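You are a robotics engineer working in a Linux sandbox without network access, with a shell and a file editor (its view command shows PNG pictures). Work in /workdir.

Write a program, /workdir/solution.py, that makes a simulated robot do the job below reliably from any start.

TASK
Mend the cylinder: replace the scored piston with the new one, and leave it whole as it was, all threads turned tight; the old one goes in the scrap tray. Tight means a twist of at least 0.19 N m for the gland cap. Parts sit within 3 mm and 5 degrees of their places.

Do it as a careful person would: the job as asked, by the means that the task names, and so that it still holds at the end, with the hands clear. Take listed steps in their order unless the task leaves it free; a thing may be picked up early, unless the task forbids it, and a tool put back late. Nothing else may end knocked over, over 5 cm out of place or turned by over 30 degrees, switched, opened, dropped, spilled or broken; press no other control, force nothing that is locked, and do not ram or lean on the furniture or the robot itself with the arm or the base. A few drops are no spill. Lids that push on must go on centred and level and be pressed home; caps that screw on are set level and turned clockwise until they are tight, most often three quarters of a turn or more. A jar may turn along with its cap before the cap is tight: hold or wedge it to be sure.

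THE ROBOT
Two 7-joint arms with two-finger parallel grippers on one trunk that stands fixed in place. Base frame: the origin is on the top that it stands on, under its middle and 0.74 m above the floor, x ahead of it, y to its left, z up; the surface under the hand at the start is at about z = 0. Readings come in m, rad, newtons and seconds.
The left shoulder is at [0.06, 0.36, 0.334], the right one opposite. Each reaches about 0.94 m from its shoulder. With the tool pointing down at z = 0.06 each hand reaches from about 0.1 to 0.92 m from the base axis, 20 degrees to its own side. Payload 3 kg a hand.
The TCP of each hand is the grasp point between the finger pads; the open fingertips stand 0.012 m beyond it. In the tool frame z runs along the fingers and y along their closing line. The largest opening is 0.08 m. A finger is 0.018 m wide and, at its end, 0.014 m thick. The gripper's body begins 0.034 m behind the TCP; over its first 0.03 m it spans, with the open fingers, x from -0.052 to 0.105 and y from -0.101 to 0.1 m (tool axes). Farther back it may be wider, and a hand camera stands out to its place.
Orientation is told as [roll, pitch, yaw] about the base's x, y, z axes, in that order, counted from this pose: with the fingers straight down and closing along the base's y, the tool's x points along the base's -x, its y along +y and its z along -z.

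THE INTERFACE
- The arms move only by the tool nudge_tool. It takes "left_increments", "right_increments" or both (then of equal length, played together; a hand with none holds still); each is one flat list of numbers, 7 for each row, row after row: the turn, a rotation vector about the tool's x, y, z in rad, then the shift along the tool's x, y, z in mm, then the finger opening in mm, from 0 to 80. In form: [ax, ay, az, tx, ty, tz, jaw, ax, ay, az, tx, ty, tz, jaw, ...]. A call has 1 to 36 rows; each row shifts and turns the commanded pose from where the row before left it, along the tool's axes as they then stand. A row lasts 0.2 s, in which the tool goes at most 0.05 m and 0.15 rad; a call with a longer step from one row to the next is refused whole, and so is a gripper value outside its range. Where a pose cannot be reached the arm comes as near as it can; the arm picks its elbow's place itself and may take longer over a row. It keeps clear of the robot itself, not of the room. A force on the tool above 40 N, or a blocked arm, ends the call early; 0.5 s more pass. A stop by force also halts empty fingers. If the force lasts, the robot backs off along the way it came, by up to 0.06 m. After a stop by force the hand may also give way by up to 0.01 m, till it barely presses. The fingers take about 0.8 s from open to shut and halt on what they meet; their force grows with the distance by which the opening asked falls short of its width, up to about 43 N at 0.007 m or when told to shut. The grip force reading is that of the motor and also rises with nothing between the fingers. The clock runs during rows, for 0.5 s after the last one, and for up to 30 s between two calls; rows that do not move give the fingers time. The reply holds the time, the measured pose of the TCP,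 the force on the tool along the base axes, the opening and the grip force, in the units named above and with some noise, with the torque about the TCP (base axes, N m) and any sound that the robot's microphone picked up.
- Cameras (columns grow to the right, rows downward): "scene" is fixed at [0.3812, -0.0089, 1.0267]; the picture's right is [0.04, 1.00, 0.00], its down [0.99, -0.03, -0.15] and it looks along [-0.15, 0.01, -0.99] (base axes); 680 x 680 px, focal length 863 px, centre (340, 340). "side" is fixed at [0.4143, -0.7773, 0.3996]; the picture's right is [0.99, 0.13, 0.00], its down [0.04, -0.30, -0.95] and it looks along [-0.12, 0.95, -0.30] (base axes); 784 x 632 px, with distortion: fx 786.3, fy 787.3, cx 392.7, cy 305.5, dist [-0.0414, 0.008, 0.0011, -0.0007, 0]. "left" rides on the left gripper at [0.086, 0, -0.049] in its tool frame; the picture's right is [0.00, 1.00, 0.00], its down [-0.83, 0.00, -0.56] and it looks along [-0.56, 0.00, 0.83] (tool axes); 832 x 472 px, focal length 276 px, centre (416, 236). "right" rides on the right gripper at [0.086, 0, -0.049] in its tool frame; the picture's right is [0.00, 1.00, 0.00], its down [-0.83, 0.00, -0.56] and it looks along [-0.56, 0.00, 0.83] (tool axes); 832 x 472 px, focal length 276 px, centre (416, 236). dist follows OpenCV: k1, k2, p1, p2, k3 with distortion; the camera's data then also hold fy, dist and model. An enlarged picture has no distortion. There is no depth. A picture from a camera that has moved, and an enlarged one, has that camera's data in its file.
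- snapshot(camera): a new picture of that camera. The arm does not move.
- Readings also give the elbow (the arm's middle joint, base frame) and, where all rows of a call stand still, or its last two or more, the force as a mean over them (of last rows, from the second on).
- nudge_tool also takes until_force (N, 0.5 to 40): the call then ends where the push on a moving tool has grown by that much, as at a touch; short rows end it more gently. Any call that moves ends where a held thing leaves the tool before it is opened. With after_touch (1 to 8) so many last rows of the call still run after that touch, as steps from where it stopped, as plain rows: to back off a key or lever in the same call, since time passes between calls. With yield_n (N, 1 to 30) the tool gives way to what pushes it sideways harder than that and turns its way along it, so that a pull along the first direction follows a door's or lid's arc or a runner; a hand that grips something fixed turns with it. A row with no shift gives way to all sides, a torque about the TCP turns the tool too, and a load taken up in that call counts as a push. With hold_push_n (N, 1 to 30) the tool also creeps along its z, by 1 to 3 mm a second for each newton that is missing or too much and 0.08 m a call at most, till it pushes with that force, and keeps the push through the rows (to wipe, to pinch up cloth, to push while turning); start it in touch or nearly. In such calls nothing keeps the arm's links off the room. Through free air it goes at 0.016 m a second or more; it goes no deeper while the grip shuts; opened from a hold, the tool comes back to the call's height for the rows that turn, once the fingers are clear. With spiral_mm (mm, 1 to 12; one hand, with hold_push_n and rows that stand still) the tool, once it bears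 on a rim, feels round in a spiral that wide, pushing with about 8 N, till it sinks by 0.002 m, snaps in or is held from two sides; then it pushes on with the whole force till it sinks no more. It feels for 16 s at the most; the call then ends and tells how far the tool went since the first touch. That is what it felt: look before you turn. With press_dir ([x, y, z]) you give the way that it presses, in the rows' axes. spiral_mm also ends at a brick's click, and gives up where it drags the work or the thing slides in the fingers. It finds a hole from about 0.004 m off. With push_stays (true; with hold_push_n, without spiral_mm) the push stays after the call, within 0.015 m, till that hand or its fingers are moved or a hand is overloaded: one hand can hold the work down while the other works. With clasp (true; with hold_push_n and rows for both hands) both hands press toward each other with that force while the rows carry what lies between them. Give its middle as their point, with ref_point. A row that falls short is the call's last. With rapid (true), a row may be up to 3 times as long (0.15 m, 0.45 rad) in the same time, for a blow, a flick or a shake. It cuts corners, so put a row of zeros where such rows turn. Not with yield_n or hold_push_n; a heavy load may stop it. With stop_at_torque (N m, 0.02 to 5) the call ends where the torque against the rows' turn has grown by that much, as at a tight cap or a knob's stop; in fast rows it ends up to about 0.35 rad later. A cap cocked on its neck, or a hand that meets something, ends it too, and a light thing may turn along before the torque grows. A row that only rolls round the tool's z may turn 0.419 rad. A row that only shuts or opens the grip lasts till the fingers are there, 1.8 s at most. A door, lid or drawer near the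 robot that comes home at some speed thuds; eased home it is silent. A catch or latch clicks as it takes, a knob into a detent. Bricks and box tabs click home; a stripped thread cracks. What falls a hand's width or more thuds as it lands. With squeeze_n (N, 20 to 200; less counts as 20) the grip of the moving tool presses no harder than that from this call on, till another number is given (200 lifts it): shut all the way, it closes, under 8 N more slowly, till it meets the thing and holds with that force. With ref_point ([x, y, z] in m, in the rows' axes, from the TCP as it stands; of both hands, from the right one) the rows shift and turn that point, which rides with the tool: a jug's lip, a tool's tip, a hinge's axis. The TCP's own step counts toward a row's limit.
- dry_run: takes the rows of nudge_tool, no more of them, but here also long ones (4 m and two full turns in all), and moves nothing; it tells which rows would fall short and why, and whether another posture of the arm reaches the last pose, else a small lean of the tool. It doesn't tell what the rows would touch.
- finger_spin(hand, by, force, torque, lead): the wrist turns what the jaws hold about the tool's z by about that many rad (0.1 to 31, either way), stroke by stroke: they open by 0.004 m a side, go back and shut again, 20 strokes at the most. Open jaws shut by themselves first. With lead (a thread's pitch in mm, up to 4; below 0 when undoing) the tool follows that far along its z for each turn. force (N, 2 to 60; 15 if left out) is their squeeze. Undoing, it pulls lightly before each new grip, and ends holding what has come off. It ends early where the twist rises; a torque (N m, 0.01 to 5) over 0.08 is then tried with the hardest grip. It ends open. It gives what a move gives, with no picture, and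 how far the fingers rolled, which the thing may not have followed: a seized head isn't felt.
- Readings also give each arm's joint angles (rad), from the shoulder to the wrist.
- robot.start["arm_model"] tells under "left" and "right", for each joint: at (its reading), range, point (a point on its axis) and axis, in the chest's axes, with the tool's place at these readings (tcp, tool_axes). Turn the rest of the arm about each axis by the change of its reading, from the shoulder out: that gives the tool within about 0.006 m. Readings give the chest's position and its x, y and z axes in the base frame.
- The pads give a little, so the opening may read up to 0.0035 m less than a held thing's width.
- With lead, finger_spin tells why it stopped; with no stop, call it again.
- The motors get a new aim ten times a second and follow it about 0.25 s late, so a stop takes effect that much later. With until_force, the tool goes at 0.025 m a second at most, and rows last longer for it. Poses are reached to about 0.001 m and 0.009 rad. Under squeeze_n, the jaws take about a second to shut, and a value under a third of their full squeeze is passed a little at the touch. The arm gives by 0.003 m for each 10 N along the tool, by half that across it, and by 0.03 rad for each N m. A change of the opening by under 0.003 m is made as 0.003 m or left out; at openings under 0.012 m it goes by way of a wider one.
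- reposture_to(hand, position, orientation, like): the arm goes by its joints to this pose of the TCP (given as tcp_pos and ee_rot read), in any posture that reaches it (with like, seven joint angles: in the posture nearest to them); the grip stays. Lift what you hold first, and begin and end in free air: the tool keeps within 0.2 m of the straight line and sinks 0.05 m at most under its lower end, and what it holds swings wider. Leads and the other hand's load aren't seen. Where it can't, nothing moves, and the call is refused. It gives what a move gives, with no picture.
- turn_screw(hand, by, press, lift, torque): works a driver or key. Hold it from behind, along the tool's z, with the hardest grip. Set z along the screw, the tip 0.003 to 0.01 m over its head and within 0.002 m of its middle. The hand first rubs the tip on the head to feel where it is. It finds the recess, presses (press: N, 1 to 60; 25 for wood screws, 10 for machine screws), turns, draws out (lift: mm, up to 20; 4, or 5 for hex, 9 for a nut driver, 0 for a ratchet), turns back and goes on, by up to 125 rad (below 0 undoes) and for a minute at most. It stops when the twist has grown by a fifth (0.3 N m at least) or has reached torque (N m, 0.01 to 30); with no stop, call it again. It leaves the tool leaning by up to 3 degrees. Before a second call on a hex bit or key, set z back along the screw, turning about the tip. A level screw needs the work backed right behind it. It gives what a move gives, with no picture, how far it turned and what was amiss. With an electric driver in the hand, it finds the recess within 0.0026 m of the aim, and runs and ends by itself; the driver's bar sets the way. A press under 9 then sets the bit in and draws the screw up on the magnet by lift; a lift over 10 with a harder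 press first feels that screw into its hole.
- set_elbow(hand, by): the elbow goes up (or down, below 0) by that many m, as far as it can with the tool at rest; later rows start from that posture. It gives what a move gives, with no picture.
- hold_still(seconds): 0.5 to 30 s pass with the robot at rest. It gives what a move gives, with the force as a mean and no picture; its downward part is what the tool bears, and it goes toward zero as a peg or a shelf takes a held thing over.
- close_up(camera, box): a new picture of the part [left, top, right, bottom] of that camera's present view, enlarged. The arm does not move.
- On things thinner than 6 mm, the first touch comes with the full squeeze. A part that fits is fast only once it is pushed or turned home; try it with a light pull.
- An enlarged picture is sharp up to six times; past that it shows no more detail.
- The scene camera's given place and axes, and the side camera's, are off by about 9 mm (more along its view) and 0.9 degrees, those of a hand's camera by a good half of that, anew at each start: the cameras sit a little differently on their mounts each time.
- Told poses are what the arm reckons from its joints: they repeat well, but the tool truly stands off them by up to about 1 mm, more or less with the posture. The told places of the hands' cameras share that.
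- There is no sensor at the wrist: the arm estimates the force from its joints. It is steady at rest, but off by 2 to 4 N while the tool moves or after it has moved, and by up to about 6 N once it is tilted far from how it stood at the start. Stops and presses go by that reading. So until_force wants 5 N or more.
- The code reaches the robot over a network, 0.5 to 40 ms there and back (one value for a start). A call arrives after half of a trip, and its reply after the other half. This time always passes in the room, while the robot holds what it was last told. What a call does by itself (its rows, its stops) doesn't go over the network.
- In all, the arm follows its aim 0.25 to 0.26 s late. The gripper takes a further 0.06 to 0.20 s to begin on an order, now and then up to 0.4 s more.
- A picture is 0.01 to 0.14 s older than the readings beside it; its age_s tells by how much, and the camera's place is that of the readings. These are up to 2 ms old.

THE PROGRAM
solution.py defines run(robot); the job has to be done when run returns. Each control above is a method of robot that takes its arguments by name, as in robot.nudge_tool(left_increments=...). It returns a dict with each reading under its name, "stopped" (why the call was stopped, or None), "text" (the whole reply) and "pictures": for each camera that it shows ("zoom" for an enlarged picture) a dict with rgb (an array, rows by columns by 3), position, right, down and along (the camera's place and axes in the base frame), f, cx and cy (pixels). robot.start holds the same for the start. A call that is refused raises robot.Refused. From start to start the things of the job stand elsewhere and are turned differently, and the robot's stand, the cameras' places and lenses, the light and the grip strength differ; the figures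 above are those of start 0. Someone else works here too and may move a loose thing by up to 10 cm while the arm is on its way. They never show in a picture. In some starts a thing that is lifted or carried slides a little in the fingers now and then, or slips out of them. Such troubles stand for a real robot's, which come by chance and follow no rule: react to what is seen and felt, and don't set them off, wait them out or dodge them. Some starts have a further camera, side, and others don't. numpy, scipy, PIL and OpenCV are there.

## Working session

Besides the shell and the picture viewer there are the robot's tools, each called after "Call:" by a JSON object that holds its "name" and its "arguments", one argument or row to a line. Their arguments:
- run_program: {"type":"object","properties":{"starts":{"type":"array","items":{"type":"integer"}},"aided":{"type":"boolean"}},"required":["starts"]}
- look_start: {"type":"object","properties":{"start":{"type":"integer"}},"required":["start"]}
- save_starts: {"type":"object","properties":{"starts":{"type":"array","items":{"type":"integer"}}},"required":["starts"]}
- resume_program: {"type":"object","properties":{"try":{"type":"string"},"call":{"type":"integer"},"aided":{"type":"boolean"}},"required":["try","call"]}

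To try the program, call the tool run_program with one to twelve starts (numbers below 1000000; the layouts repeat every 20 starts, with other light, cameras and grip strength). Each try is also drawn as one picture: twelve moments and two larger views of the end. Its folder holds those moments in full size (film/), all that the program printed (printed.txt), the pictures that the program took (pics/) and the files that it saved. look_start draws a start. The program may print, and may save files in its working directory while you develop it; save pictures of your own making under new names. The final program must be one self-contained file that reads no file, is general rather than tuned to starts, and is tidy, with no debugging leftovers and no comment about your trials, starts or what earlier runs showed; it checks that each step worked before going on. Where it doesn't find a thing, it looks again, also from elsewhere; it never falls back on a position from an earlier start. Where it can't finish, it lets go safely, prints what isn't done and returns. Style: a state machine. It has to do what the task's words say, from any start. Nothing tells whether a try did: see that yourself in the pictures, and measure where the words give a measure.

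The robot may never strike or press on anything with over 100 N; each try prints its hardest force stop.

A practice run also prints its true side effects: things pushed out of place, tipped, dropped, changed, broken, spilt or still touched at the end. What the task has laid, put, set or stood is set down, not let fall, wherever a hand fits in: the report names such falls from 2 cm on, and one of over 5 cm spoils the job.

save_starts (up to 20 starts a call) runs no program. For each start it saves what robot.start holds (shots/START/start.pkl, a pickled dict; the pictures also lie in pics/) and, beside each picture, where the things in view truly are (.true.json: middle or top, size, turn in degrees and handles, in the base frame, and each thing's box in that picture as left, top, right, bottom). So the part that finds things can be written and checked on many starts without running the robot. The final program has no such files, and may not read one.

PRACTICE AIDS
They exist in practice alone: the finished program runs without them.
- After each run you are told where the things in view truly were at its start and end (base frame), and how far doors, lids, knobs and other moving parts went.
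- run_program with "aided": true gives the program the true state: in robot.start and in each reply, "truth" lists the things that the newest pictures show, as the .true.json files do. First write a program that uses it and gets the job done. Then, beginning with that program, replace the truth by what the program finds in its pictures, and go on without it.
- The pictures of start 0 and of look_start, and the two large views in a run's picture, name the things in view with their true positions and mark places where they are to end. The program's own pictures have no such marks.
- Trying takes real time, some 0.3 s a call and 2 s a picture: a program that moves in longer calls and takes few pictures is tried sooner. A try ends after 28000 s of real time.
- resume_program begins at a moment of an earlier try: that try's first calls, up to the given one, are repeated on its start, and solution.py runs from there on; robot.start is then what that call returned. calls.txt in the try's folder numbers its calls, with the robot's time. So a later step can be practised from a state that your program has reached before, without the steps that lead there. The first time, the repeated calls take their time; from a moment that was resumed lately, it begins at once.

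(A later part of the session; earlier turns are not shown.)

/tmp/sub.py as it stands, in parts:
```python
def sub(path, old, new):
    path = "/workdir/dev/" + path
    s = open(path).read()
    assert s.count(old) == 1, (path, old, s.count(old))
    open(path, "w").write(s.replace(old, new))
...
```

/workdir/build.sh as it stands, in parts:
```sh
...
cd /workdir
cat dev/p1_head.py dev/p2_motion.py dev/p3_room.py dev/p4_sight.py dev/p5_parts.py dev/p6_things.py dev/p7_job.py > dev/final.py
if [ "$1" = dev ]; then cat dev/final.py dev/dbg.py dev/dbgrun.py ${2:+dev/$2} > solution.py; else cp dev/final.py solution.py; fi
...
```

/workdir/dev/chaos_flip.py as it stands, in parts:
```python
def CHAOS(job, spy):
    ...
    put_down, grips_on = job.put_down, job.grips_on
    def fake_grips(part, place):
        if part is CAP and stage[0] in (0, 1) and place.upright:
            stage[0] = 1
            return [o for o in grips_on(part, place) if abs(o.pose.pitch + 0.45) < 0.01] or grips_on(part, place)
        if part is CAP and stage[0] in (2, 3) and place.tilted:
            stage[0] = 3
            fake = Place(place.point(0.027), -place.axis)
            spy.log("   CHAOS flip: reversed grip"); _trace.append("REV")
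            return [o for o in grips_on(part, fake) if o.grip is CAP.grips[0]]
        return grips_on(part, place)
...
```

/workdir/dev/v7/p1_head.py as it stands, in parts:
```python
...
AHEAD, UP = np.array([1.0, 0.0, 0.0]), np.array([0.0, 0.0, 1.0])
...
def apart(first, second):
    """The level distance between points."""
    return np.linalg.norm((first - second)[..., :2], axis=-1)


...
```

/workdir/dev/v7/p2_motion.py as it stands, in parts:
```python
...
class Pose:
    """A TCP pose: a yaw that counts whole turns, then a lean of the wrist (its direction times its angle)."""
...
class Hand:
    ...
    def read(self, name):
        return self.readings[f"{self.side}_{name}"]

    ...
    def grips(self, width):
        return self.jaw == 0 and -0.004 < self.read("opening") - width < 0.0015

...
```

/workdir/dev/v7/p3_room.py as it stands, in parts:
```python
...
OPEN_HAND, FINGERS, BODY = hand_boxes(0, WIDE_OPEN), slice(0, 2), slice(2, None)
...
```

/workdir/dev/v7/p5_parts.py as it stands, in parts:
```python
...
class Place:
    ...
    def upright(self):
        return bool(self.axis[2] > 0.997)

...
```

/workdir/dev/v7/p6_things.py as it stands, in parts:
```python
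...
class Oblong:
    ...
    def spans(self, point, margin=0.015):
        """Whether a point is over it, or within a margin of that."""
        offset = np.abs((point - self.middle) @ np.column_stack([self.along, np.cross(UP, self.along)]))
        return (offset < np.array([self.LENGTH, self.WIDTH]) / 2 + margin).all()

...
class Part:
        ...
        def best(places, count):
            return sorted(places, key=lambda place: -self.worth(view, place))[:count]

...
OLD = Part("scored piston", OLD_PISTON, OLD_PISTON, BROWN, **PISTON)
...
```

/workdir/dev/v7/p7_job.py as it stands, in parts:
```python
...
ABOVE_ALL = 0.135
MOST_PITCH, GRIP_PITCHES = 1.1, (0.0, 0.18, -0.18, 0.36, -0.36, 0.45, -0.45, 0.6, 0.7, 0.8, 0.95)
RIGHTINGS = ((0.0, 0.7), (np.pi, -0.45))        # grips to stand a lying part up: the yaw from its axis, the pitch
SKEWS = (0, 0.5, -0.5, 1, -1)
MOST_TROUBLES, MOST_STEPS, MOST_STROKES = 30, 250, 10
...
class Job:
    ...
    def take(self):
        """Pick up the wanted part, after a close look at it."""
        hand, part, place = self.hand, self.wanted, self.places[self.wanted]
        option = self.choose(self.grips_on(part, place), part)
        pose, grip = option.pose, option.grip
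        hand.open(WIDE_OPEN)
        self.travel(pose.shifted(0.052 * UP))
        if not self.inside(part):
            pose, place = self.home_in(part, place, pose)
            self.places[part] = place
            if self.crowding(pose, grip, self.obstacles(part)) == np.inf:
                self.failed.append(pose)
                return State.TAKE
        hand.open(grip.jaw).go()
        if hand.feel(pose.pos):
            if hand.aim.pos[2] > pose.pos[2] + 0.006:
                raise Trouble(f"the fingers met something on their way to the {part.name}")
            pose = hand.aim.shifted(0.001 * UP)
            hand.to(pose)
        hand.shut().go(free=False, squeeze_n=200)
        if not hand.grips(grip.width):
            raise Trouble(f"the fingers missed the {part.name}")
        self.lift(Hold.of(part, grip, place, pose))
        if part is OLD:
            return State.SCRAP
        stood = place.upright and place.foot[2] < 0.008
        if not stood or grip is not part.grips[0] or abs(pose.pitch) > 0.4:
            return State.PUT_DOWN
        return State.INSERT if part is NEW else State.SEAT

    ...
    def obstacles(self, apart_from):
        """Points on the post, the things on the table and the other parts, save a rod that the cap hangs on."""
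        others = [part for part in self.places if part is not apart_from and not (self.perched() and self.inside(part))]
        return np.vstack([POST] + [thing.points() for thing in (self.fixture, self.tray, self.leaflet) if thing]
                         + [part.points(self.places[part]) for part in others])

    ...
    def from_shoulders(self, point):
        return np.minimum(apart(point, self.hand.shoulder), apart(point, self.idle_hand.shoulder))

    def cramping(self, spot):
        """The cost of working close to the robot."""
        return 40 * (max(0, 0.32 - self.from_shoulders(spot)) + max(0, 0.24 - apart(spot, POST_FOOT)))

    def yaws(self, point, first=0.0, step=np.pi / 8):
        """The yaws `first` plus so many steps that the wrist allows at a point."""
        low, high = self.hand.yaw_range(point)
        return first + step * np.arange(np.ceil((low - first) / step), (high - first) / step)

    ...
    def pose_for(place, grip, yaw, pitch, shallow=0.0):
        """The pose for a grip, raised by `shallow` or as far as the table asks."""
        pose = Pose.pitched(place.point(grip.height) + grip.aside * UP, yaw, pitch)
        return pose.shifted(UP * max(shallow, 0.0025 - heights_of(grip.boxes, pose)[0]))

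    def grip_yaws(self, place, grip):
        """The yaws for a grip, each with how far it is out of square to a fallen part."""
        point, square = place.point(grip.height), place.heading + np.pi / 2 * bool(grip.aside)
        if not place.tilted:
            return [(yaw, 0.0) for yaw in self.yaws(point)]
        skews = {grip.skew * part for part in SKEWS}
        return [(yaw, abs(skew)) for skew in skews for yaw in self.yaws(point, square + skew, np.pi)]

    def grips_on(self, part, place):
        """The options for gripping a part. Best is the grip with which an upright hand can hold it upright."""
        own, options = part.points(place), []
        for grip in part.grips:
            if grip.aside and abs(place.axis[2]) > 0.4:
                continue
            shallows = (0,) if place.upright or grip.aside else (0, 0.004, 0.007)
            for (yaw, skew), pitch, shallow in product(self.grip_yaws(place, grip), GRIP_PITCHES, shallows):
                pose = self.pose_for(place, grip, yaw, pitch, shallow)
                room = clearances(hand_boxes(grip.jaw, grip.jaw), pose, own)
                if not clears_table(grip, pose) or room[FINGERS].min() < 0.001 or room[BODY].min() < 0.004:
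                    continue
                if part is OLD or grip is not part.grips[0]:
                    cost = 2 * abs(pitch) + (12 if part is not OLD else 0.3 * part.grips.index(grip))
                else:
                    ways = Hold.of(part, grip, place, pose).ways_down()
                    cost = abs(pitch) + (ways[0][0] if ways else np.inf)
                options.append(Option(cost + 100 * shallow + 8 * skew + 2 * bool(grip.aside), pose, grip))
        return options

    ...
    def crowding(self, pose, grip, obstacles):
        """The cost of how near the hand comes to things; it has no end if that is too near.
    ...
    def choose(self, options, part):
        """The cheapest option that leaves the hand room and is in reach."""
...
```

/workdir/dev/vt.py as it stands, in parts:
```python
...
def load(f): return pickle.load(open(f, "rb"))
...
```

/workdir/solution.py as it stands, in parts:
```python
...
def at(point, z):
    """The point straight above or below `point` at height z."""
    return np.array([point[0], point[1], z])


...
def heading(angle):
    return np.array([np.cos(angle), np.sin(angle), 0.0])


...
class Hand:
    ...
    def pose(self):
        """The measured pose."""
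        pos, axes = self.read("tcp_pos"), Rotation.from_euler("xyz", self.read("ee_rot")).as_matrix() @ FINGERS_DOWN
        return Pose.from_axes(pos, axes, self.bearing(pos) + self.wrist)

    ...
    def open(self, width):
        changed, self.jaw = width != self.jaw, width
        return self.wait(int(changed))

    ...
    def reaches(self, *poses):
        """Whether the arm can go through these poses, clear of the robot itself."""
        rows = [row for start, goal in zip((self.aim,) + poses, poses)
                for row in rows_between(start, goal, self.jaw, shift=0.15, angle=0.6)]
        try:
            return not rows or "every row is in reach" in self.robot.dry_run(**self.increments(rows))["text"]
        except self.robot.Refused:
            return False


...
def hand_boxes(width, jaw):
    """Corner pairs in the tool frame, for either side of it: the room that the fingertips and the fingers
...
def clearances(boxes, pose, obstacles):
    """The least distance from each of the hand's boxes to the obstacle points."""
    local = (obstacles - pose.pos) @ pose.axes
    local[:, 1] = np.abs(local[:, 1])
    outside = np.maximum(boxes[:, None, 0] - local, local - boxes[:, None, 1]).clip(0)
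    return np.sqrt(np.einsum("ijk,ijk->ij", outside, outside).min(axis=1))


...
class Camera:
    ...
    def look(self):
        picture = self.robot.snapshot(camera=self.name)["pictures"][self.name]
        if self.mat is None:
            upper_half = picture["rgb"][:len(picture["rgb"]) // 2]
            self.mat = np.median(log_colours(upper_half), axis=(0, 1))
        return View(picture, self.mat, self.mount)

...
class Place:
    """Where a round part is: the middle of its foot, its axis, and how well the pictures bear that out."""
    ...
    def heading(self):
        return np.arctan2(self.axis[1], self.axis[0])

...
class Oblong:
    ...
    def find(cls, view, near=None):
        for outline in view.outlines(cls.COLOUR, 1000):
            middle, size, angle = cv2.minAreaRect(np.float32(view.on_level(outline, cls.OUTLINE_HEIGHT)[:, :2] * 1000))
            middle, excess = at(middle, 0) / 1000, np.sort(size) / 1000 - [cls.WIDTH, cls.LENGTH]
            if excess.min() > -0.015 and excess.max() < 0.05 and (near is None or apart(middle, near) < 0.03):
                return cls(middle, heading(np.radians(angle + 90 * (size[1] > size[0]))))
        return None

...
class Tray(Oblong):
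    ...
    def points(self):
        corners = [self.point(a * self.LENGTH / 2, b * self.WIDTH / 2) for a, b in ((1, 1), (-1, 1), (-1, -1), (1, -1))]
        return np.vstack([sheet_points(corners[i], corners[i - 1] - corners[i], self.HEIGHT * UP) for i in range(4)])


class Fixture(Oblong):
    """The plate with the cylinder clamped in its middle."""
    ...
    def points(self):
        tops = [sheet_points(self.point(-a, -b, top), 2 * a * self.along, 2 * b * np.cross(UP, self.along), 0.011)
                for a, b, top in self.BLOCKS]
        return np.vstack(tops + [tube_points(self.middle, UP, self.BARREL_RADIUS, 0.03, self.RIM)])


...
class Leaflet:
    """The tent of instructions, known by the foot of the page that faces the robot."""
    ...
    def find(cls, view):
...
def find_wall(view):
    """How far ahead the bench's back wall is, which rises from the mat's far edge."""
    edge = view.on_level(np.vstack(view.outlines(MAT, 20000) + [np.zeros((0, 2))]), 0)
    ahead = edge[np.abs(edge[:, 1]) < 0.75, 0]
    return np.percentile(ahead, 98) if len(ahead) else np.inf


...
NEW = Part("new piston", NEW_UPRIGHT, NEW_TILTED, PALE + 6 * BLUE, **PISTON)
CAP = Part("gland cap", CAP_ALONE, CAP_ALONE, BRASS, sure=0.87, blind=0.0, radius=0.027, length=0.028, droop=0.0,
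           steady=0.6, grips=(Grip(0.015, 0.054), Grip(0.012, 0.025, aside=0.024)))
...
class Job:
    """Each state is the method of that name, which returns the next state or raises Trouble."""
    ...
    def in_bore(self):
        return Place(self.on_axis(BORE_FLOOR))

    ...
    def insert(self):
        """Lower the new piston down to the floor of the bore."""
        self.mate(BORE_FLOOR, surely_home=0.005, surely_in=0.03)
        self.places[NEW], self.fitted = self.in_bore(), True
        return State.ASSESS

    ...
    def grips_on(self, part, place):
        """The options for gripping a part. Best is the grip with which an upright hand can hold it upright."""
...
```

View /workdir/runs/039_start6006/pics/111_left.png

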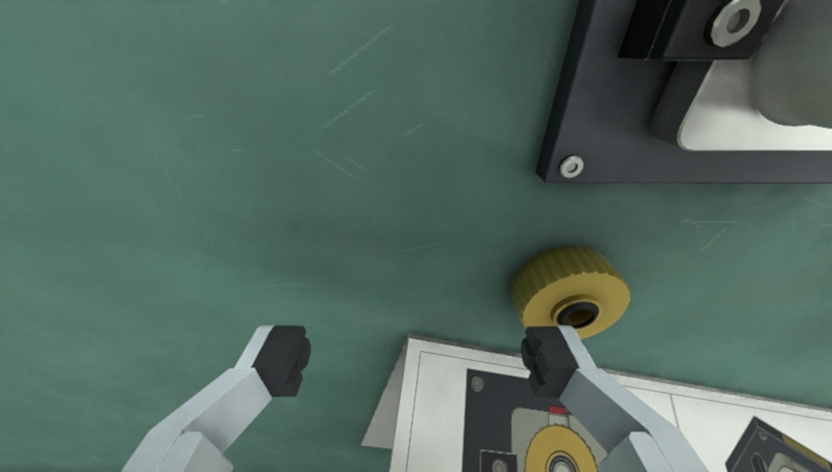

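```bash
cd /workdir; cat > /tmp/r1.py <<'EOF'
import sys, json, pickle; sys.path.insert(0,'/workdir')
from solution import *
from PIL import Image
def pic(run, n):
    d=json.load(open(f'/workdir/runs/{run}/pics/{n}.json')); d['rgb']=np.array(Image.open(f'/workdir/runs/{run}/pics/{n}.png').convert('RGB')); return d
np.set_printoptions(precision=3,suppress=True)
class R:
    class Refused(Exception): pass
    start=pickle.load(open('/workdir/shots/6/start.pkl','rb'))
    def dry_run(s,**k): return dict(text='every row is in reach')
    def snapshot(s,camera): return dict(pictures={camera:pic('039_start6006','111_left')})
j=Job(R()); v=j.camera.look()
j.leaflet=Leaflet.find(v); j.wall=find_wall(v); j.tray=Tray.find(v); j.fixture=Fixture.find(v); j.fixture.middle=np.array([.285,0,0])
print(j.leaflet,j.wall,j.tray,j.fixture)
j.places={NEW:j.in_bore()}
place=Place(np.array([.406,-.029,0]))
opts=j.grips_on(CAP,place)
res=[]
for o in opts:
    b=hand_boxes(0,o.grip.jaw)
    r={k:clearances(b,o.pose,p) for k,p in dict(leaf=j.leaflet.points(),fix=j.fixture.points(),rod=NEW.points(j.in_bore())).items()}
    res.append((min(x.min() for x in r.values()),o,r))
res.sort(key=lambda x:-x[0])
for m,o,r in res[:10]: print(round(m,4),round(o.pose.yaw,2),round(o.pose.pitch,2),r)
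print()
for m,o,r in res:
    if abs(o.pose.pitch)<0.2 and abs(o.pose.yaw)<1.7: print(round(o.pose.yaw,2),round(o.pose.pitch,2),r)
EOF
python3 /tmp/r1.py
```

```text
Traceback (most recent call last):
  File "/tmp/r1.py", line 13, in <module>
    j.leaflet=Leaflet.find(v); j.wall=find_wall(v); j.tray=Tray.find(v); j.fixture=Fixture.find(v); j.fixture.middle=np.array([.285,0,0])
                                                                                                    ^^^^^^^^^^^^^^^^
AttributeError: 'NoneType' object has no attribute 'middle' and no __dict__ for setting new attributes
```

```bash
cd /workdir; sed -i "s/111_left/123_left/" /tmp/r1.py; python3 /tmp/r1.py
```

```text
Leaflet(foot=array([0.509, 0.079, 0.   ]), behind=array([ 0.961, -0.276,  0.   ]), reach=np.float64(0.21018748195414289)) 0.7606907631169334 Tray(middle=array([0.322, 0.222, 0.   ]), along=array([-0.001,  1.   ,  0.   ])) Fixture(middle=array([0.285, 0.   , 0.   ]), along=array([-0.002,  1.   ,  0.   ]))
0.0026 -3.53 0.36 {'leaf': array([0.052, 0.064, 0.061, 0.019, 0.095, 0.108]), 'fix': array([0.039, 0.035, 0.009, 0.084, 0.006, 0.051]), 'rod': array([0.092, 0.082, 0.029, 0.106, 0.003, 0.028])}
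0.0022 -3.53 0.18 {'leaf': array([0.053, 0.061, 0.052, 0.002, 0.072, 0.071]), 'fix': array([0.041, 0.037, 0.022, 0.087, 0.025, 0.074]), 'rod': array([0.094, 0.087, 0.045, 0.127, 0.026, 0.044])}
0.0021 -3.93 0.18 {'leaf': array([0.036, 0.04 , 0.022, 0.002, 0.054, 0.043]), 'fix': array([0.026, 0.018, 0.004, 0.073, 0.023, 0.075]), 'rod': array([0.078, 0.071, 0.029, 0.113, 0.009, 0.047])}
0.0018 -3.14 0.18 {'leaf': array([0.045, 0.052, 0.039, 0.002, 0.063, 0.058]), 'fix': array([0.059, 0.056, 0.02 , 0.101, 0.024, 0.075]), 'rod': array([0.092, 0.085, 0.043, 0.124, 0.024, 0.045])}
0.0004 -1.18 -0.18 {'leaf': array([0.023, 0.026, 0.001, 0.077, 0.046, 0.031]), 'fix': array([0.019, 0.013, 0.   , 0.017, 0.025, 0.081]), 'rod': array([0.062, 0.048, 0.013, 0.048, 0.024, 0.053])}
0.0004 -3.14 0.36 {'leaf': array([0.044, 0.055, 0.048, 0.017, 0.086, 0.094]), 'fix': array([0.057, 0.053, 0.007, 0.089, 0.007, 0.051]), 'rod': array([0.091, 0.08 , 0.027, 0.104, 0.   , 0.028])}
0.0 -3.93 0.0 {'leaf': array([0.037, 0.037, 0.014, 0.   , 0.033, 0.012]), 'fix': array([0.026, 0.019, 0.014, 0.074, 0.038, 0.096]), 'rod': array([0.08 , 0.077, 0.037, 0.121, 0.029, 0.065])}
0.0 -3.93 -0.18 {'leaf': array([0.039, 0.035, 0.006, 0.   , 0.013, 0.   ]), 'fix': array([0.026, 0.023, 0.026, 0.076, 0.058, 0.113]), 'rod': array([0.081, 0.079, 0.044, 0.127, 0.053, 0.086])}
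0.0 -3.93 0.36 {'leaf': array([0.035, 0.043, 0.029, 0.018, 0.075, 0.076]), 'fix': array([0.026, 0.016, 0.   , 0.072, 0.007, 0.057]), 'rod': array([0.077, 0.066, 0.013, 0.094, 0.   , 0.034])}
0.0 -3.93 -0.36 {'leaf': array([0.04 , 0.033, 0.   , 0.   , 0.   , 0.   ]), 'fix': array([0.024, 0.026, 0.037, 0.078, 0.079, 0.132]), 'rod': array([0.079, 0.082, 0.055, 0.131, 0.076, 0.11 ])}

-1.18 -0.18 {'leaf': array([0.023, 0.026, 0.001, 0.077, 0.046, 0.031]), 'fix': array([0.019, 0.013, 0.   , 0.017, 0.025, 0.081]), 'rod': array([0.062, 0.048, 0.013, 0.048, 0.024, 0.053])}
-1.57 0.0 {'leaf': array([0.019, 0.017, 0.   , 0.061, 0.04 , 0.022]), 'fix': array([0.018, 0.014, 0.   , 0.048, 0.045, 0.096]), 'rod': array([0.056, 0.041, 0.   , 0.068, 0.044, 0.065])}
-1.57 0.18 {'leaf': array([0.019, 0.016, 0.   , 0.062, 0.03 , 0.013]), 'fix': array([0.018, 0.013, 0.   , 0.048, 0.051, 0.1  ]), 'rod': array([0.056, 0.042, 0.005, 0.069, 0.046, 0.072])}
-1.57 -0.18 {'leaf': array([0.019, 0.018, 0.   , 0.061, 0.051, 0.038]), 'fix': array([0.018, 0.012, 0.   , 0.039, 0.043, 0.089]), 'rod': array([0.055, 0.041, 0.   , 0.068, 0.044, 0.062])}
-1.18 0.0 {'leaf': array([0.024, 0.023, 0.   , 0.076, 0.031, 0.006]), 'fix': array([0.019, 0.014, 0.012, 0.028, 0.037, 0.096]), 'rod': array([0.063, 0.053, 0.02 , 0.048, 0.025, 0.065])}
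-1.18 0.18 {'leaf': array([0.026, 0.021, 0.   , 0.075, 0.014, 0.   ]), 'fix': array([0.018, 0.017, 0.019, 0.028, 0.05 , 0.107]), 'rod': array([0.064, 0.055, 0.027, 0.05 , 0.036, 0.08 ])}
-0.79 0.0 {'leaf': array([0.037, 0.037, 0.002, 0.093, 0.033, 0.012]), 'fix': array([0.026, 0.019, 0.028, 0.   , 0.038, 0.096]), 'rod': array([0.08 , 0.077, 0.054, 0.012, 0.029, 0.065])}
-0.79 0.18 {'leaf': array([0.039, 0.035, 0.   , 0.09 , 0.013, 0.   ]), 'fix': array([0.026, 0.023, 0.037, 0.   , 0.058, 0.113]), 'rod': array([0.081, 0.079, 0.061, 0.023, 0.053, 0.086])}
-0.79 -0.18 {'leaf': array([0.036, 0.04 , 0.008, 0.095, 0.054, 0.043]), 'fix': array([0.026, 0.018, 0.02 , 0.   , 0.023, 0.075]), 'rod': array([0.078, 0.071, 0.045, 0.012, 0.009, 0.047])}
-0.39 0.0 {'leaf': array([0.055, 0.057, 0.027, 0.107, 0.048, 0.035]), 'fix': array([0.041, 0.039, 0.038, 0.   , 0.046, 0.096]), 'rod': array([0.096, 0.093, 0.07 , 0.   , 0.047, 0.065])}
-0.39 0.18 {'leaf': array([0.057, 0.055, 0.019, 0.104, 0.027, 0.003]), 'fix': array([0.04 , 0.042, 0.046, 0.   , 0.069, 0.116]), 'rod': array([0.096, 0.095, 0.077, 0.019, 0.069, 0.091])}
-0.39 -0.18 {'leaf': array([0.053, 0.061, 0.038, 0.11 , 0.072, 0.071]), 'fix': array([0.041, 0.037, 0.03 , 0.   , 0.025, 0.074]), 'rod': array([0.094, 0.087, 0.062, 0.   , 0.026, 0.044])}
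0.0 0.0 {'leaf': array([0.047, 0.048, 0.015, 0.102, 0.04 , 0.022]), 'fix': array([0.06 , 0.058, 0.048, 0.   , 0.045, 0.096]), 'rod': array([0.094, 0.091, 0.068, 0.   , 0.044, 0.065])}
0.0 0.18 {'leaf': array([0.049, 0.046, 0.007, 0.098, 0.019, 0.   ]), 'fix': array([0.058, 0.061, 0.055, 0.   , 0.068, 0.115]), 'rod': array([0.094, 0.094, 0.075, 0.016, 0.067, 0.09 ])}
0.0 -0.18 {'leaf': array([0.045, 0.052, 0.026, 0.104, 0.063, 0.058]), 'fix': array([0.059, 0.056, 0.037, 0.   , 0.024, 0.075]), 'rod': array([0.092, 0.085, 0.06 , 0.   , 0.024, 0.045])}
0.39 0.0 {'leaf': array([0.031, 0.03 , 0.   , 0.086, 0.031, 0.006]), 'fix': array([0.041, 0.036, 0.028, 0.012, 0.037, 0.096]), 'rod': array([0.076, 0.071, 0.048, 0.02 , 0.025, 0.065])}
0.39 0.18 {'leaf': array([0.033, 0.028, 0.   , 0.084, 0.012, 0.   ]), 'fix': array([0.04 , 0.039, 0.035, 0.014, 0.055, 0.112]), 'rod': array([0.077, 0.074, 0.055, 0.027, 0.048, 0.084])}
0.39 -0.18 {'leaf': array([0.03 , 0.033, 0.005, 0.087, 0.049, 0.036]), 'fix': array([0.041, 0.033, 0.017, 0.   , 0.023, 0.076]), 'rod': array([0.074, 0.065, 0.04 , 0.02 , 0.004, 0.048])}
0.79 0.0 {'leaf': array([0.021, 0.019, 0.   , 0.07 , 0.033, 0.012]), 'fix': array([0.027, 0.02 , 0.   , 0.028, 0.038, 0.096]), 'rod': array([0.061, 0.049, 0.013, 0.054, 0.029, 0.065])}
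0.79 0.18 {'leaf': array([0.022, 0.017, 0.   , 0.069, 0.019, 0.   ]), 'fix': array([0.026, 0.023, 0.007, 0.039, 0.05 , 0.106]), 'rod': array([0.062, 0.051, 0.02 , 0.055, 0.037, 0.078])}
0.79 -0.18 {'leaf': array([0.021, 0.021, 0.   , 0.07 , 0.046, 0.032]), 'fix': array([0.027, 0.018, 0.   , 0.02 , 0.028, 0.082]), 'rod': array([0.06 , 0.045, 0.005, 0.054, 0.029, 0.055])}
```

View /workdir/runs/039_start6006/pics/123_left.png

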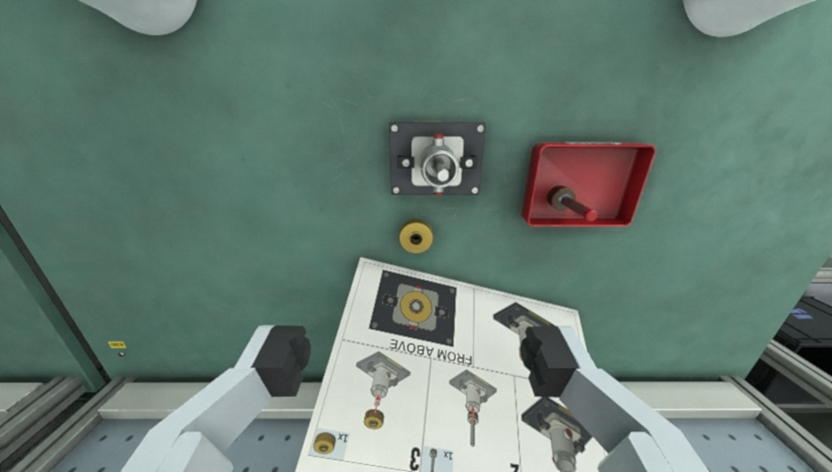

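```bash
cd /workdir; nproc; ls shots | tr '\n' ' '; cat > /tmp/map.py <<'EOF'
import sys, json, pickle, time; sys.path.insert(0,'/workdir')
import solution
from solution import *
from multiprocessing import Pool
np.set_printoptions(precision=3,suppress=True)
def setup(n):
    class R:
        class Refused(Exception): pass
        start=pickle.load(open(f'/workdir/shots/{n}/start.pkl','rb'))
        def dry_run(s,**k): return dict(text='every row is in reach')
    T={}
    for c in ('scene','left','right'):
        for t in json.load(open(f'/workdir/shots/{n}/pics/000_{c}.true.json'))['things']:
            if 'centre' in t: T[t['name']]=t
    j=Job(R()); c=np.array(T['gland cap']['centre'])
    j.fixture=Fixture(at(c,0),np.array([0,1.,0])); j.tray=Tray(at(c+[.035,.22,0],0),np.array([0,1.,0])); j.wall=c[0]+0.475
    L=T['leaflet']; b=heading(np.radians(L['yaw']+90)); j.leaflet=Leaflet(at(np.array(L['centre'])-0.095*b,0),b,0.21)
    return j,T
if __name__=='__main__':
    j,T=setup(6); print(T['leaflet'],j.leaflet)
EOF
python3 /tmp/map.py
```

```text
2
0 1 10 11 12 13 14 15 16 17 18 19 2 3 4 5 6 7 8 9 {'name': 'leaflet', 'centre': [0.6, 0.05, 0.133], 'size': [0.42, 0.193, 0.265], 'yaw': -106.0, 'tilt': 0, 'foot_top_z': [0.0, 0.265], 'box': [408, 77, 832, 437]} Leaflet(foot=array([0.509, 0.076, 0.   ]), behind=array([ 0.961, -0.276,  0.   ]), reach=0.21)
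```

```bash
cd /workdir; cat > /tmp/map2.py <<'EOF'
import sys; sys.path.insert(0,'/tmp')
from map import *
import matplotlib
EOF
python3 /tmp/map2.py 2>&1 | tail -1
cat > /tmp/map2.py <<'EOF'
import sys; sys.path.insert(0,'/tmp')
from map import *
xs,ys=np.arange(0.1,0.56,0.015),np.arange(-0.33,0.41,0.015)
COARSE=[(p,0.0) for p in GRIP_PITCHES]
FINE=[(p,s) for s in (0.007,0.0) for p in sorted(np.arange(-0.45,0.96,0.05),key=abs)]
def feasible(j,part,place,obs,grid,step):
    own=part.points(place)
    near=obs[apart(obs,place.foot)<0.33]
    for grip in part.grips:
        if grip.aside: continue
        for pitch,sh in grid:
            for yaw in j.yaws(place.foot,0,step):
                pose=j.pose_for(place,grip,yaw,pitch,sh)
                if j.crowding(pose,grip,near)<np.inf:
                    room=clearances(hand_boxes(grip.jaw,grip.jaw),pose,own)
                    if room[FINGERS].min()>=0.001 and room[BODY].min()>=0.004: return True
    return False
def one(n):
    j,T=setup(n); j.places={NEW:j.in_bore(),OLD:Place(at(j.tray.middle,0.004))}
    obs=j.obstacles(CAP); low=obs[obs[:,2]<0.04]
    M=np.zeros((len(xs),len(ys)),int)
    for a,x in enumerate(xs):
        for b,y in enumerate(ys):
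            p=np.array([x,y,0]); L=j.leaflet; d=p-L.foot
            behind=d@L.behind>0 and abs(d@np.cross(UP,L.behind))<0.21
            if apart(low,p).min()<0.03 or j.tray.spans(p) or behind: continue
            pl=Place(p)
            M[a,b]=1 if feasible(j,CAP,pl,obs,COARSE,np.pi/8) else 2 if feasible(j,CAP,pl,obs,FINE,np.pi/16) else 3
    return M
if __name__=='__main__':
    with Pool(2) as P: Ms=P.map(one,range(20))
    pickle.dump(Ms,open('/tmp/Ms.pkl','wb'))
    pal=np.array([[40,40,40],[60,160,60],[230,200,40],[230,40,40]],np.uint8)
    tiles=[np.pad(np.kron(pal[M[::-1,::-1]],np.ones((5,5,1),np.uint8)),((3,3),(3,3),(0,0)),constant_values=255) for M in Ms]
    cv2.imwrite('/workdir/pics/map.png',np.vstack([np.hstack(tiles[i*4:i*4+4]) for i in range(5)])[...,::-1])
    for n,M in enumerate(Ms): print(n,[(M==k).sum() for k in (1,2,3)])
EOF
time OMP_NUM_THREADS=1 timeout 560 python3 /tmp/map2.py
```

```text
ModuleNotFoundError: No module named 'matplotlib'
0 [np.int64(1057), np.int64(20), np.int64(9)]
1 [np.int64(1124), np.int64(6), np.int64(5)]
2 [np.int64(974), np.int64(11), np.int64(8)]
3 [np.int64(1055), np.int64(12), np.int64(27)]
4 [np.int64(946), np.int64(21), np.int64(24)]
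5 [np.int64(960), np.int64(14), np.int64(17)]
6 [np.int64(1065), np.int64(9), np.int64(8)]
7 [np.int64(1170), np.int64(2), np.int64(0)]
8 [np.int64(941), np.int64(27), np.int64(25)]
9 [np.int64(1076), np.int64(10), np.int64(9)]
10 [np.int64(1044), np.int64(15), np.int64(15)]
11 [np.int64(992), np.int64(20), np.int64(10)]
12 [np.int64(1161), np.int64(0), np.int64(0)]
13 [np.int64(967), np.int64(6), np.int64(17)]
14 [np.int64(852), np.int64(30), np.int64(35)]
15 [np.int64(1148), np.int64(14), np.int64(4)]
16 [np.int64(1126), np.int64(12), np.int64(1)]
17 [np.int64(1166), np.int64(7), np.int64(1)]
18 [np.int64(1080), np.int64(18), np.int64(4)]
19 [np.int64(1074), np.int64(15), np.int64(7)]
real	1m36.520s
user	2m45.156s
sys	0m15.830s
```

View /workdir/pics/map.png

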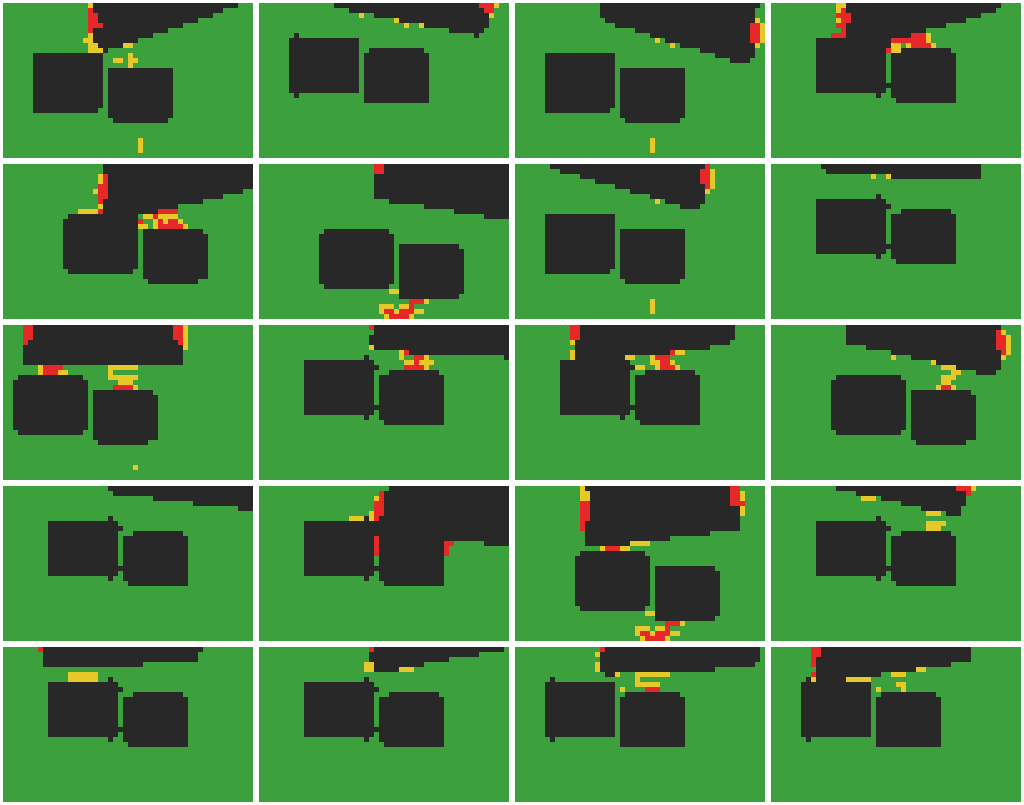

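```bash
cd /workdir; cat > /tmp/park.py <<'EOF'
import sys; sys.path.insert(0,'/tmp')
from map import *
from map2 import xs,ys
Ms=pickle.load(open('/tmp/Ms.pkl','rb'))
G=np.stack(np.meshgrid(xs,ys,indexing='ij'),-1)
for name,f in dict(now=lambda d,room,cr:10*d+20*max(0,.09-room)+cr, a=lambda d,room,cr:10*d+20*max(0,.13-room)+cr, b=lambda d,room,cr:10*d+30*max(0,.15-room)+cr, c=lambda d,room,cr:10*d+30*max(0,.12-room)+cr).items():
    tot=np.zeros(4); out=[]
    for n in range(20):
        j,T=setup(n); j.places={OLD:j.in_bore(),NEW:Place(at(T['new piston']['centre'],0))}
        obs=j.obstacles(CAP); best=[]
        for spot in (np.array([x, y, 0]) for x in np.arange(0.18, 0.47, 0.04) for y in np.arange(-0.4, 0.41, 0.04)):
            room=apart(obs,spot).min()
            if room<0.055 or j.tray.spans(spot) or j.from_shoulders(spot)<0.25: continue
            c=f(apart(spot,j.fixture.middle),room,j.cramping(spot))
            c+=min(j.crowding(Pose(at(spot,0.015),y),CAP.grips[0],obs) for y in j.yaws(spot))
            best.append((c,spot,room))
        c,spot,room=min(best,key=lambda b:b[0])
        d=np.linalg.norm(G-spot[:2],axis=-1); ring=(d<0.105)&(d>0.04); M=Ms[n]
        cnt=np.array([(M[ring]==k).sum() for k in range(4)]); tot+=cnt
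        out.append(f"{n}:({spot[0]:.2f},{spot[1]:.2f}) d{apart(spot,j.fixture.middle):.2f} r{room:.2f} y{cnt[2]} R{cnt[3]}")
    print(name,tot); print('  ',' | '.join(out))
EOF
python3 /tmp/park.py
```

```text
now [ 591. 2003.   13.    2.]
   0:(0.42,-0.08) d0.16 r0.08 y1 R0 | 1:(0.34,-0.16) d0.16 r0.09 y0 R0 | 2:(0.34,-0.16) d0.17 r0.09 y0 R0 | 3:(0.42,-0.20) d0.17 r0.09 y0 R0 | 4:(0.38,-0.24) d0.17 r0.08 y0 R0 | 5:(0.38,-0.04) d0.16 r0.08 y0 R0 | 6:(0.34,-0.16) d0.17 r0.08 y0 R0 | 7:(0.42,-0.20) d0.17 r0.09 y0 R0 | 8:(0.30,-0.16) d0.21 r0.10 y0 R0 | 9:(0.22,-0.08) d0.12 r0.06 y0 R0 | 10:(0.38,-0.24) d0.20 r0.10 y0 R0 | 11:(0.42,-0.04) d0.15 r0.06 y12 R2 | 12:(0.34,-0.20) d0.15 r0.08 y0 R0 | 13:(0.22,0.08) d0.17 r0.09 y0 R0 | 14:(0.34,-0.20) d0.15 r0.06 y0 R0 | 15:(0.22,-0.08) d0.12 r0.06 y0 R0 | 16:(0.22,-0.08) d0.12 r0.06 y0 R0 | 17:(0.22,-0.08) d0.12 r0.06 y0 R0 | 18:(0.34,-0.16) d0.16 r0.09 y0 R0 | 19:(0.42,-0.16) d0.18 r0.09 y0 R0
a [ 318. 1944.    1.    0.]
   0:(0.42,-0.08) d0.16 r0.08 y1 R0 | 1:(0.34,-0.20) d0.20 r0.12 y0 R0 | 2:(0.34,-0.16) d0.17 r0.09 y0 R0 | 3:(0.42,-0.24) d0.21 r0.13 y0 R0 | 4:(0.38,-0.28) d0.20 r0.12 y0 R0 | 5:(0.38,-0.04) d0.16 r0.08 y0 R0 | 6:(0.34,-0.16) d0.17 r0.08 y0 R0 | 7:(0.42,-0.28) d0.25 r0.13 y0 R0 | 8:(0.34,-0.20) d0.26 r0.12 y0 R0 | 9:(0.22,-0.08) d0.12 r0.06 y0 R0 | 10:(0.38,-0.28) d0.23 r0.14 y0 R0 | 11:(0.38,-0.40) d0.31 r0.13 y0 R0 | 12:(0.38,-0.32) d0.27 r0.13 y0 R0 | 13:(0.22,0.08) d0.17 r0.09 y0 R0 | 14:(0.38,-0.36) d0.30 r0.14 y0 R0 | 15:(0.22,-0.08) d0.12 r0.06 y0 R0 | 16:(0.46,-0.28) d0.26 r0.12 y0 R0 | 17:(0.22,-0.08) d0.12 r0.06 y0 R0 | 18:(0.34,-0.20) d0.20 r0.13 y0 R0 | 19:(0.42,-0.16) d0.18 r0.09 y0 R0
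b [ 181. 1774.    4.    0.]
   0:(0.42,-0.08) d0.16 r0.08 y1 R0 | 1:(0.34,-0.20) d0.20 r0.12 y0 R0 | 2:(0.34,-0.16) d0.17 r0.09 y0 R0 | 3:(0.42,-0.28) d0.25 r0.14 y0 R0 | 4:(0.38,-0.28) d0.20 r0.12 y0 R0 | 5:(0.38,-0.04) d0.16 r0.08 y0 R0 | 6:(0.46,-0.28) d0.33 r0.15 y1 R0 | 7:(0.42,-0.32) d0.28 r0.16 y0 R0 | 8:(0.38,-0.24) d0.31 r0.15 y0 R0 | 9:(0.38,-0.28) d0.23 r0.10 y0 R0 | 10:(0.38,-0.28) d0.23 r0.14 y0 R0 | 11:(0.46,-0.40) d0.35 r0.15 y2 R0 | 12:(0.38,-0.32) d0.27 r0.13 y0 R0 | 13:(0.22,0.08) d0.17 r0.09 y0 R0 | 14:(0.38,-0.36) d0.30 r0.14 y0 R0 | 15:(0.38,-0.36) d0.31 r0.15 y0 R0 | 16:(0.46,-0.32) d0.30 r0.15 y0 R0 | 17:(0.38,-0.36) d0.31 r0.16 y0 R0 | 18:(0.34,-0.20) d0.20 r0.13 y0 R0 | 19:(0.42,-0.28) d0.29 r0.15 y0 R0
c [ 208. 1973.    4.    1.]
   0:(0.42,-0.08) d0.16 r0.08 y1 R0 | 1:(0.34,-0.20) d0.20 r0.12 y0 R0 | 2:(0.34,-0.16) d0.17 r0.09 y0 R0 | 3:(0.42,-0.24) d0.21 r0.13 y0 R0 | 4:(0.38,-0.28) d0.20 r0.12 y0 R0 | 5:(0.38,-0.04) d0.16 r0.08 y0 R0 | 6:(0.42,-0.24) d0.28 r0.12 y3 R1 | 7:(0.42,-0.28) d0.25 r0.13 y0 R0 | 8:(0.34,-0.20) d0.26 r0.12 y0 R0 | 9:(0.38,-0.28) d0.23 r0.10 y0 R0 | 10:(0.38,-0.28) d0.23 r0.14 y0 R0 | 11:(0.38,-0.40) d0.31 r0.13 y0 R0 | 12:(0.38,-0.32) d0.27 r0.13 y0 R0 | 13:(0.22,0.08) d0.17 r0.09 y0 R0 | 14:(0.38,-0.36) d0.30 r0.14 y0 R0 | 15:(0.22,0.08) d0.17 r0.09 y0 R0 | 16:(0.46,-0.28) d0.26 r0.12 y0 R0 | 17:(0.38,-0.32) d0.27 r0.12 y0 R0 | 18:(0.34,-0.20) d0.20 r0.13 y0 R0 | 19:(0.42,-0.24) d0.25 r0.12 y0 R0
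```

```bash
cd /workdir; python3 - <<'EOF'
import re
s=open('/tmp/park.py').read()
s=s.replace(s[s.index("dict(now="):s.index(".items():")], "dict(a=lambda d,room,cr:10*d+20*max(0,.11-room)+cr, b=lambda d,room,cr:10*d+20*max(0,.12-room)+cr)")
s=s.replace("j.cramping(spot))","j.cramping(spot)+20*max(0,apart(spot,j.hand.shoulder)-0.7))").replace('r{room:.2f}','r{room:.2f} s{apart(spot,j.hand.shoulder):.2f}')
open('/tmp/park2.py','w').write(s)
EOF
python3 /tmp/park2.py
```

```text
a [ 550. 2031.   13.    2.]
   0:(0.42,-0.08) d0.16 r0.08 s0.57 y1 R0 | 1:(0.34,-0.20) d0.20 r0.12 s0.63 y0 R0 | 2:(0.34,-0.16) d0.17 r0.09 s0.59 y0 R0 | 3:(0.42,-0.24) d0.21 r0.13 s0.70 y0 R0 | 4:(0.38,-0.24) d0.17 r0.08 s0.68 y0 R0 | 5:(0.38,-0.04) d0.16 r0.08 s0.51 y0 R0 | 6:(0.34,-0.16) d0.17 r0.08 s0.59 y0 R0 | 7:(0.42,-0.20) d0.17 r0.09 s0.67 y0 R0 | 8:(0.34,-0.20) d0.26 r0.12 s0.63 y0 R0 | 9:(0.22,-0.08) d0.12 r0.06 s0.47 y0 R0 | 10:(0.38,-0.24) d0.20 r0.10 s0.68 y0 R0 | 11:(0.42,-0.04) d0.15 r0.06 s0.54 y12 R2 | 12:(0.34,-0.20) d0.15 r0.08 s0.63 y0 R0 | 13:(0.22,0.08) d0.17 r0.09 s0.32 y0 R0 | 14:(0.34,-0.20) d0.15 r0.06 s0.63 y0 R0 | 15:(0.22,-0.08) d0.12 r0.06 s0.47 y0 R0 | 16:(0.22,-0.08) d0.12 r0.06 s0.47 y0 R0 | 17:(0.22,-0.08) d0.12 r0.06 s0.47 y0 R0 | 18:(0.34,-0.16) d0.16 r0.09 s0.59 y0 R0 | 19:(0.42,-0.16) d0.18 r0.09 s0.63 y0 R0
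b [ 526. 2054.   13.    2.]
   0:(0.42,-0.08) d0.16 r0.08 s0.57 y1 R0 | 1:(0.34,-0.20) d0.20 r0.12 s0.63 y0 R0 | 2:(0.34,-0.16) d0.17 r0.09 s0.59 y0 R0 | 3:(0.42,-0.24) d0.21 r0.13 s0.70 y0 R0 | 4:(0.38,-0.24) d0.17 r0.08 s0.68 y0 R0 | 5:(0.38,-0.04) d0.16 r0.08 s0.51 y0 R0 | 6:(0.34,-0.16) d0.17 r0.08 s0.59 y0 R0 | 7:(0.42,-0.20) d0.17 r0.09 s0.67 y0 R0 | 8:(0.34,-0.20) d0.26 r0.12 s0.63 y0 R0 | 9:(0.22,-0.08) d0.12 r0.06 s0.47 y0 R0 | 10:(0.38,-0.24) d0.20 r0.10 s0.68 y0 R0 | 11:(0.42,-0.04) d0.15 r0.06 s0.54 y12 R2 | 12:(0.34,-0.20) d0.15 r0.08 s0.63 y0 R0 | 13:(0.22,0.08) d0.17 r0.09 s0.32 y0 R0 | 14:(0.34,-0.20) d0.15 r0.06 s0.63 y0 R0 | 15:(0.22,-0.08) d0.12 r0.06 s0.47 y0 R0 | 16:(0.22,-0.08) d0.12 r0.06 s0.47 y0 R0 | 17:(0.22,-0.08) d0.12 r0.06 s0.47 y0 R0 | 18:(0.34,-0.20) d0.20 r0.13 s0.63 y0 R0 | 19:(0.42,-0.16) d0.18 r0.09 s0.63 y0 R0
```

```bash
cd /workdir; cat > /tmp/map3.py <<'EOF'
import sys; sys.path.insert(0,'/tmp')
from map import *
from map2 import xs,ys,feasible
Ms=pickle.load(open('/tmp/Ms.pkl','rb'))
P=sorted(np.arange(-0.45,0.96,0.05),key=abs); P2=sorted(np.arange(-0.45,0.96,0.09),key=abs)
def one(n):
    j,T=setup(n); j.places={NEW:j.in_bore(),OLD:Place(at(j.tray.middle,0.004))}
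    obs=j.obstacles(CAP); out=[]
    for a,b in np.argwhere(Ms[n]>=2):
        pl=Place(np.array([xs[a],ys[b],0]))
        if xs[a]>j.leaflet.foot[0]+0.02: continue
        out.append([1,feasible(j,CAP,pl,obs,[(p,0.007) for p in P],np.pi/16),feasible(j,CAP,pl,obs,[(p,0.011) for p in P],np.pi/16),feasible(j,CAP,pl,obs,[(p,0.011) for p in P2],np.pi/16),feasible(j,CAP,pl,obs,[(p,0.011) for p in P],np.pi/32)])
    return np.array(out).reshape(-1,5).sum(0)
with Pool(2) as PP: print(sum(PP.map(one,range(20))))
EOF
time OMP_NUM_THREADS=1 timeout 560 python3 /tmp/map3.py
```

```text
[386. 232. 271. 249. 283.]
real	1m32.687s
user	2m40.386s
sys	0m22.788s
```

```bash
cd /workdir; cat > /tmp/e.py <<'EOF'
import sys; sys.path.insert(0,'/tmp')
from sub import *
sub("p7_job.py", """MOST_PITCH, GRIP_PITCHES = 1.1, (0.0, 0.18, -0.18, 0.36, -0.36, 0.45, -0.45, 0.6, 0.7, 0.8, 0.95)
""", """MOST_PITCH, GRIP_PITCHES = 1.1, (0.0, 0.18, -0.18, 0.36, -0.36, 0.45, -0.45, 0.6, 0.7, 0.8, 0.95)
FINE_PITCHES = np.arange(-9, 20) * 0.05
""")
sub("p7_job.py", """        option = self.choose(self.grips_on(part, place), part)
""", """        option = self.best_grip(part, place)
""")
sub("p7_job.py", """    def grip_yaws(self, place, grip):""", """    def grip_yaws(self, place, grip, fine):""")
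sub("p7_job.py", """            return [(yaw, 0.0) for yaw in self.yaws(point)]
""", """            return [(yaw, 0.0) for yaw in self.yaws(point, step=np.pi / (16 if fine else 8))]
""")
sub("p7_job.py", """    def grips_on(self, part, place):
        \"\"\"The options for gripping a part. Best is the grip with which an upright hand can hold it upright.\"\"\"
        own, options = part.points(place), []
""", """    def best_grip(self, part, place):
        \"\"\"The best way to grip a part; in a tight spot it takes a finer search to find one.\"\"\"
        with suppress(Trouble):
            return self.choose(self.grips_on(part, place, fine=False), part)
        return self.choose(self.grips_on(part, place, fine=True), part)

    def grips_on(self, part, place, fine):
        \"\"\"The options for gripping a part. Best is the grip with which an upright hand can hold it upright.\"\"\"
        own, options, pitches = part.points(place), [], FINE_PITCHES if fine else GRIP_PITCHES
""")
sub("p7_job.py", """            shallows = (0,) if place.upright or grip.aside else (0, 0.004, 0.007)
            for (yaw, skew), pitch, shallow in product(self.grip_yaws(place, grip), GRIP_PITCHES, shallows):
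""", """            shallows = (0, 0.006, 0.011) if place.upright else (0, 0.004, 0.007)
            if grip.aside or (place.upright and not fine):
                shallows = (0,)
            for (yaw, skew), pitch, shallow in product(self.grip_yaws(place, grip, fine), pitches, shallows):
""")
EOF
python3 /tmp/e.py; sed -i 's/j.choose(j.grips_on(part,place),part)/j.best_grip(part,place)/' /tmp/b.py; sed -i 's/def fake_grips(part, place):/def fake_grips(part, place, fine):/; s/grips_on(part, place)/grips_on(part, place, fine)/g; s/grips_on(part, fake)/grips_on(part, fake, fine)/' dev/chaos_flip.py; ./build.sh dev; python3 /tmp/b.py | grep -c choose; head -8 runs/039_start6006/calls.txt; sed -n 60,70p runs/039_start6006/calls.txt
```

```text
built
20
1 3.2 s nudge_tool
2 5.3 s nudge_tool
3 5.4 s snapshot
4 5.5 s close_up
5 8.2 s nudge_tool
6 9.6 s nudge_tool
7 9.6 s snapshot
8 9.7 s close_up
60 108.3 s nudge_tool
61 108.3 s snapshot
62 108.4 s close_up
63 108.9 s close_up
64 109.0 s close_up
65 109.1 s close_up
66 109.6 s dry_run
67 112.1 s nudge_tool
68 112.1 s snapshot
69 112.2 s close_up
70 113.2 s nudge_tool
```

Call:
{"name": "resume_program", "arguments": {
  "try": "039_start6006",
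  "call": 1,
  "aided": true
}}

```text
start 6006: the program ran to its end; ended at 259 s after 139 calls; force stops 0; side effects: none; picture: runs/040_start6006/film.png
truly, at the start (base frame, m): new piston middle [0.286, -0.237, 0.047], turned -153.0 degrees; gland cap middle [0.285, 0.0, 0.087], turned -90.0 degrees; scored piston middle [0.285, 0.0, 0.073], turned -90.0 degrees; scrap tray top [0.32, 0.22, 0.004], turned -90.0 degrees; leaflet middle [0.6, 0.05, 0.133], turned -106.0 degrees; scrap tray middle [0.32, 0.22, 0.018], turned -90.0 degrees
truly, at the end (base frame, m): new piston middle [0.285, 0.0, 0.073], turned -153.0 degrees; gland cap middle [0.285, 0.0, 0.087], turned -59.0 degrees; scored piston middle [0.339, 0.193, 0.051], turned -90.0 degrees; scrap tray top [0.32, 0.22, 0.004], turned -90.0 degrees; leaflet middle [0.6, 0.05, 0.133], turned -106.0 degrees; scrap tray middle [0.32, 0.22, 0.018], turned -90.0 degrees
TAKE: the gland cap is not where it was
The cap is down and bears a twist of 0.53 N m.
Done: the new piston is in, the cap is tight and the scored piston is in the scrap tray.
prep asse meas asse unsc put_ asse take scra asse take inse asse take reco asse take seat tigh tw0.53 asse calls 139 t 258.8
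```

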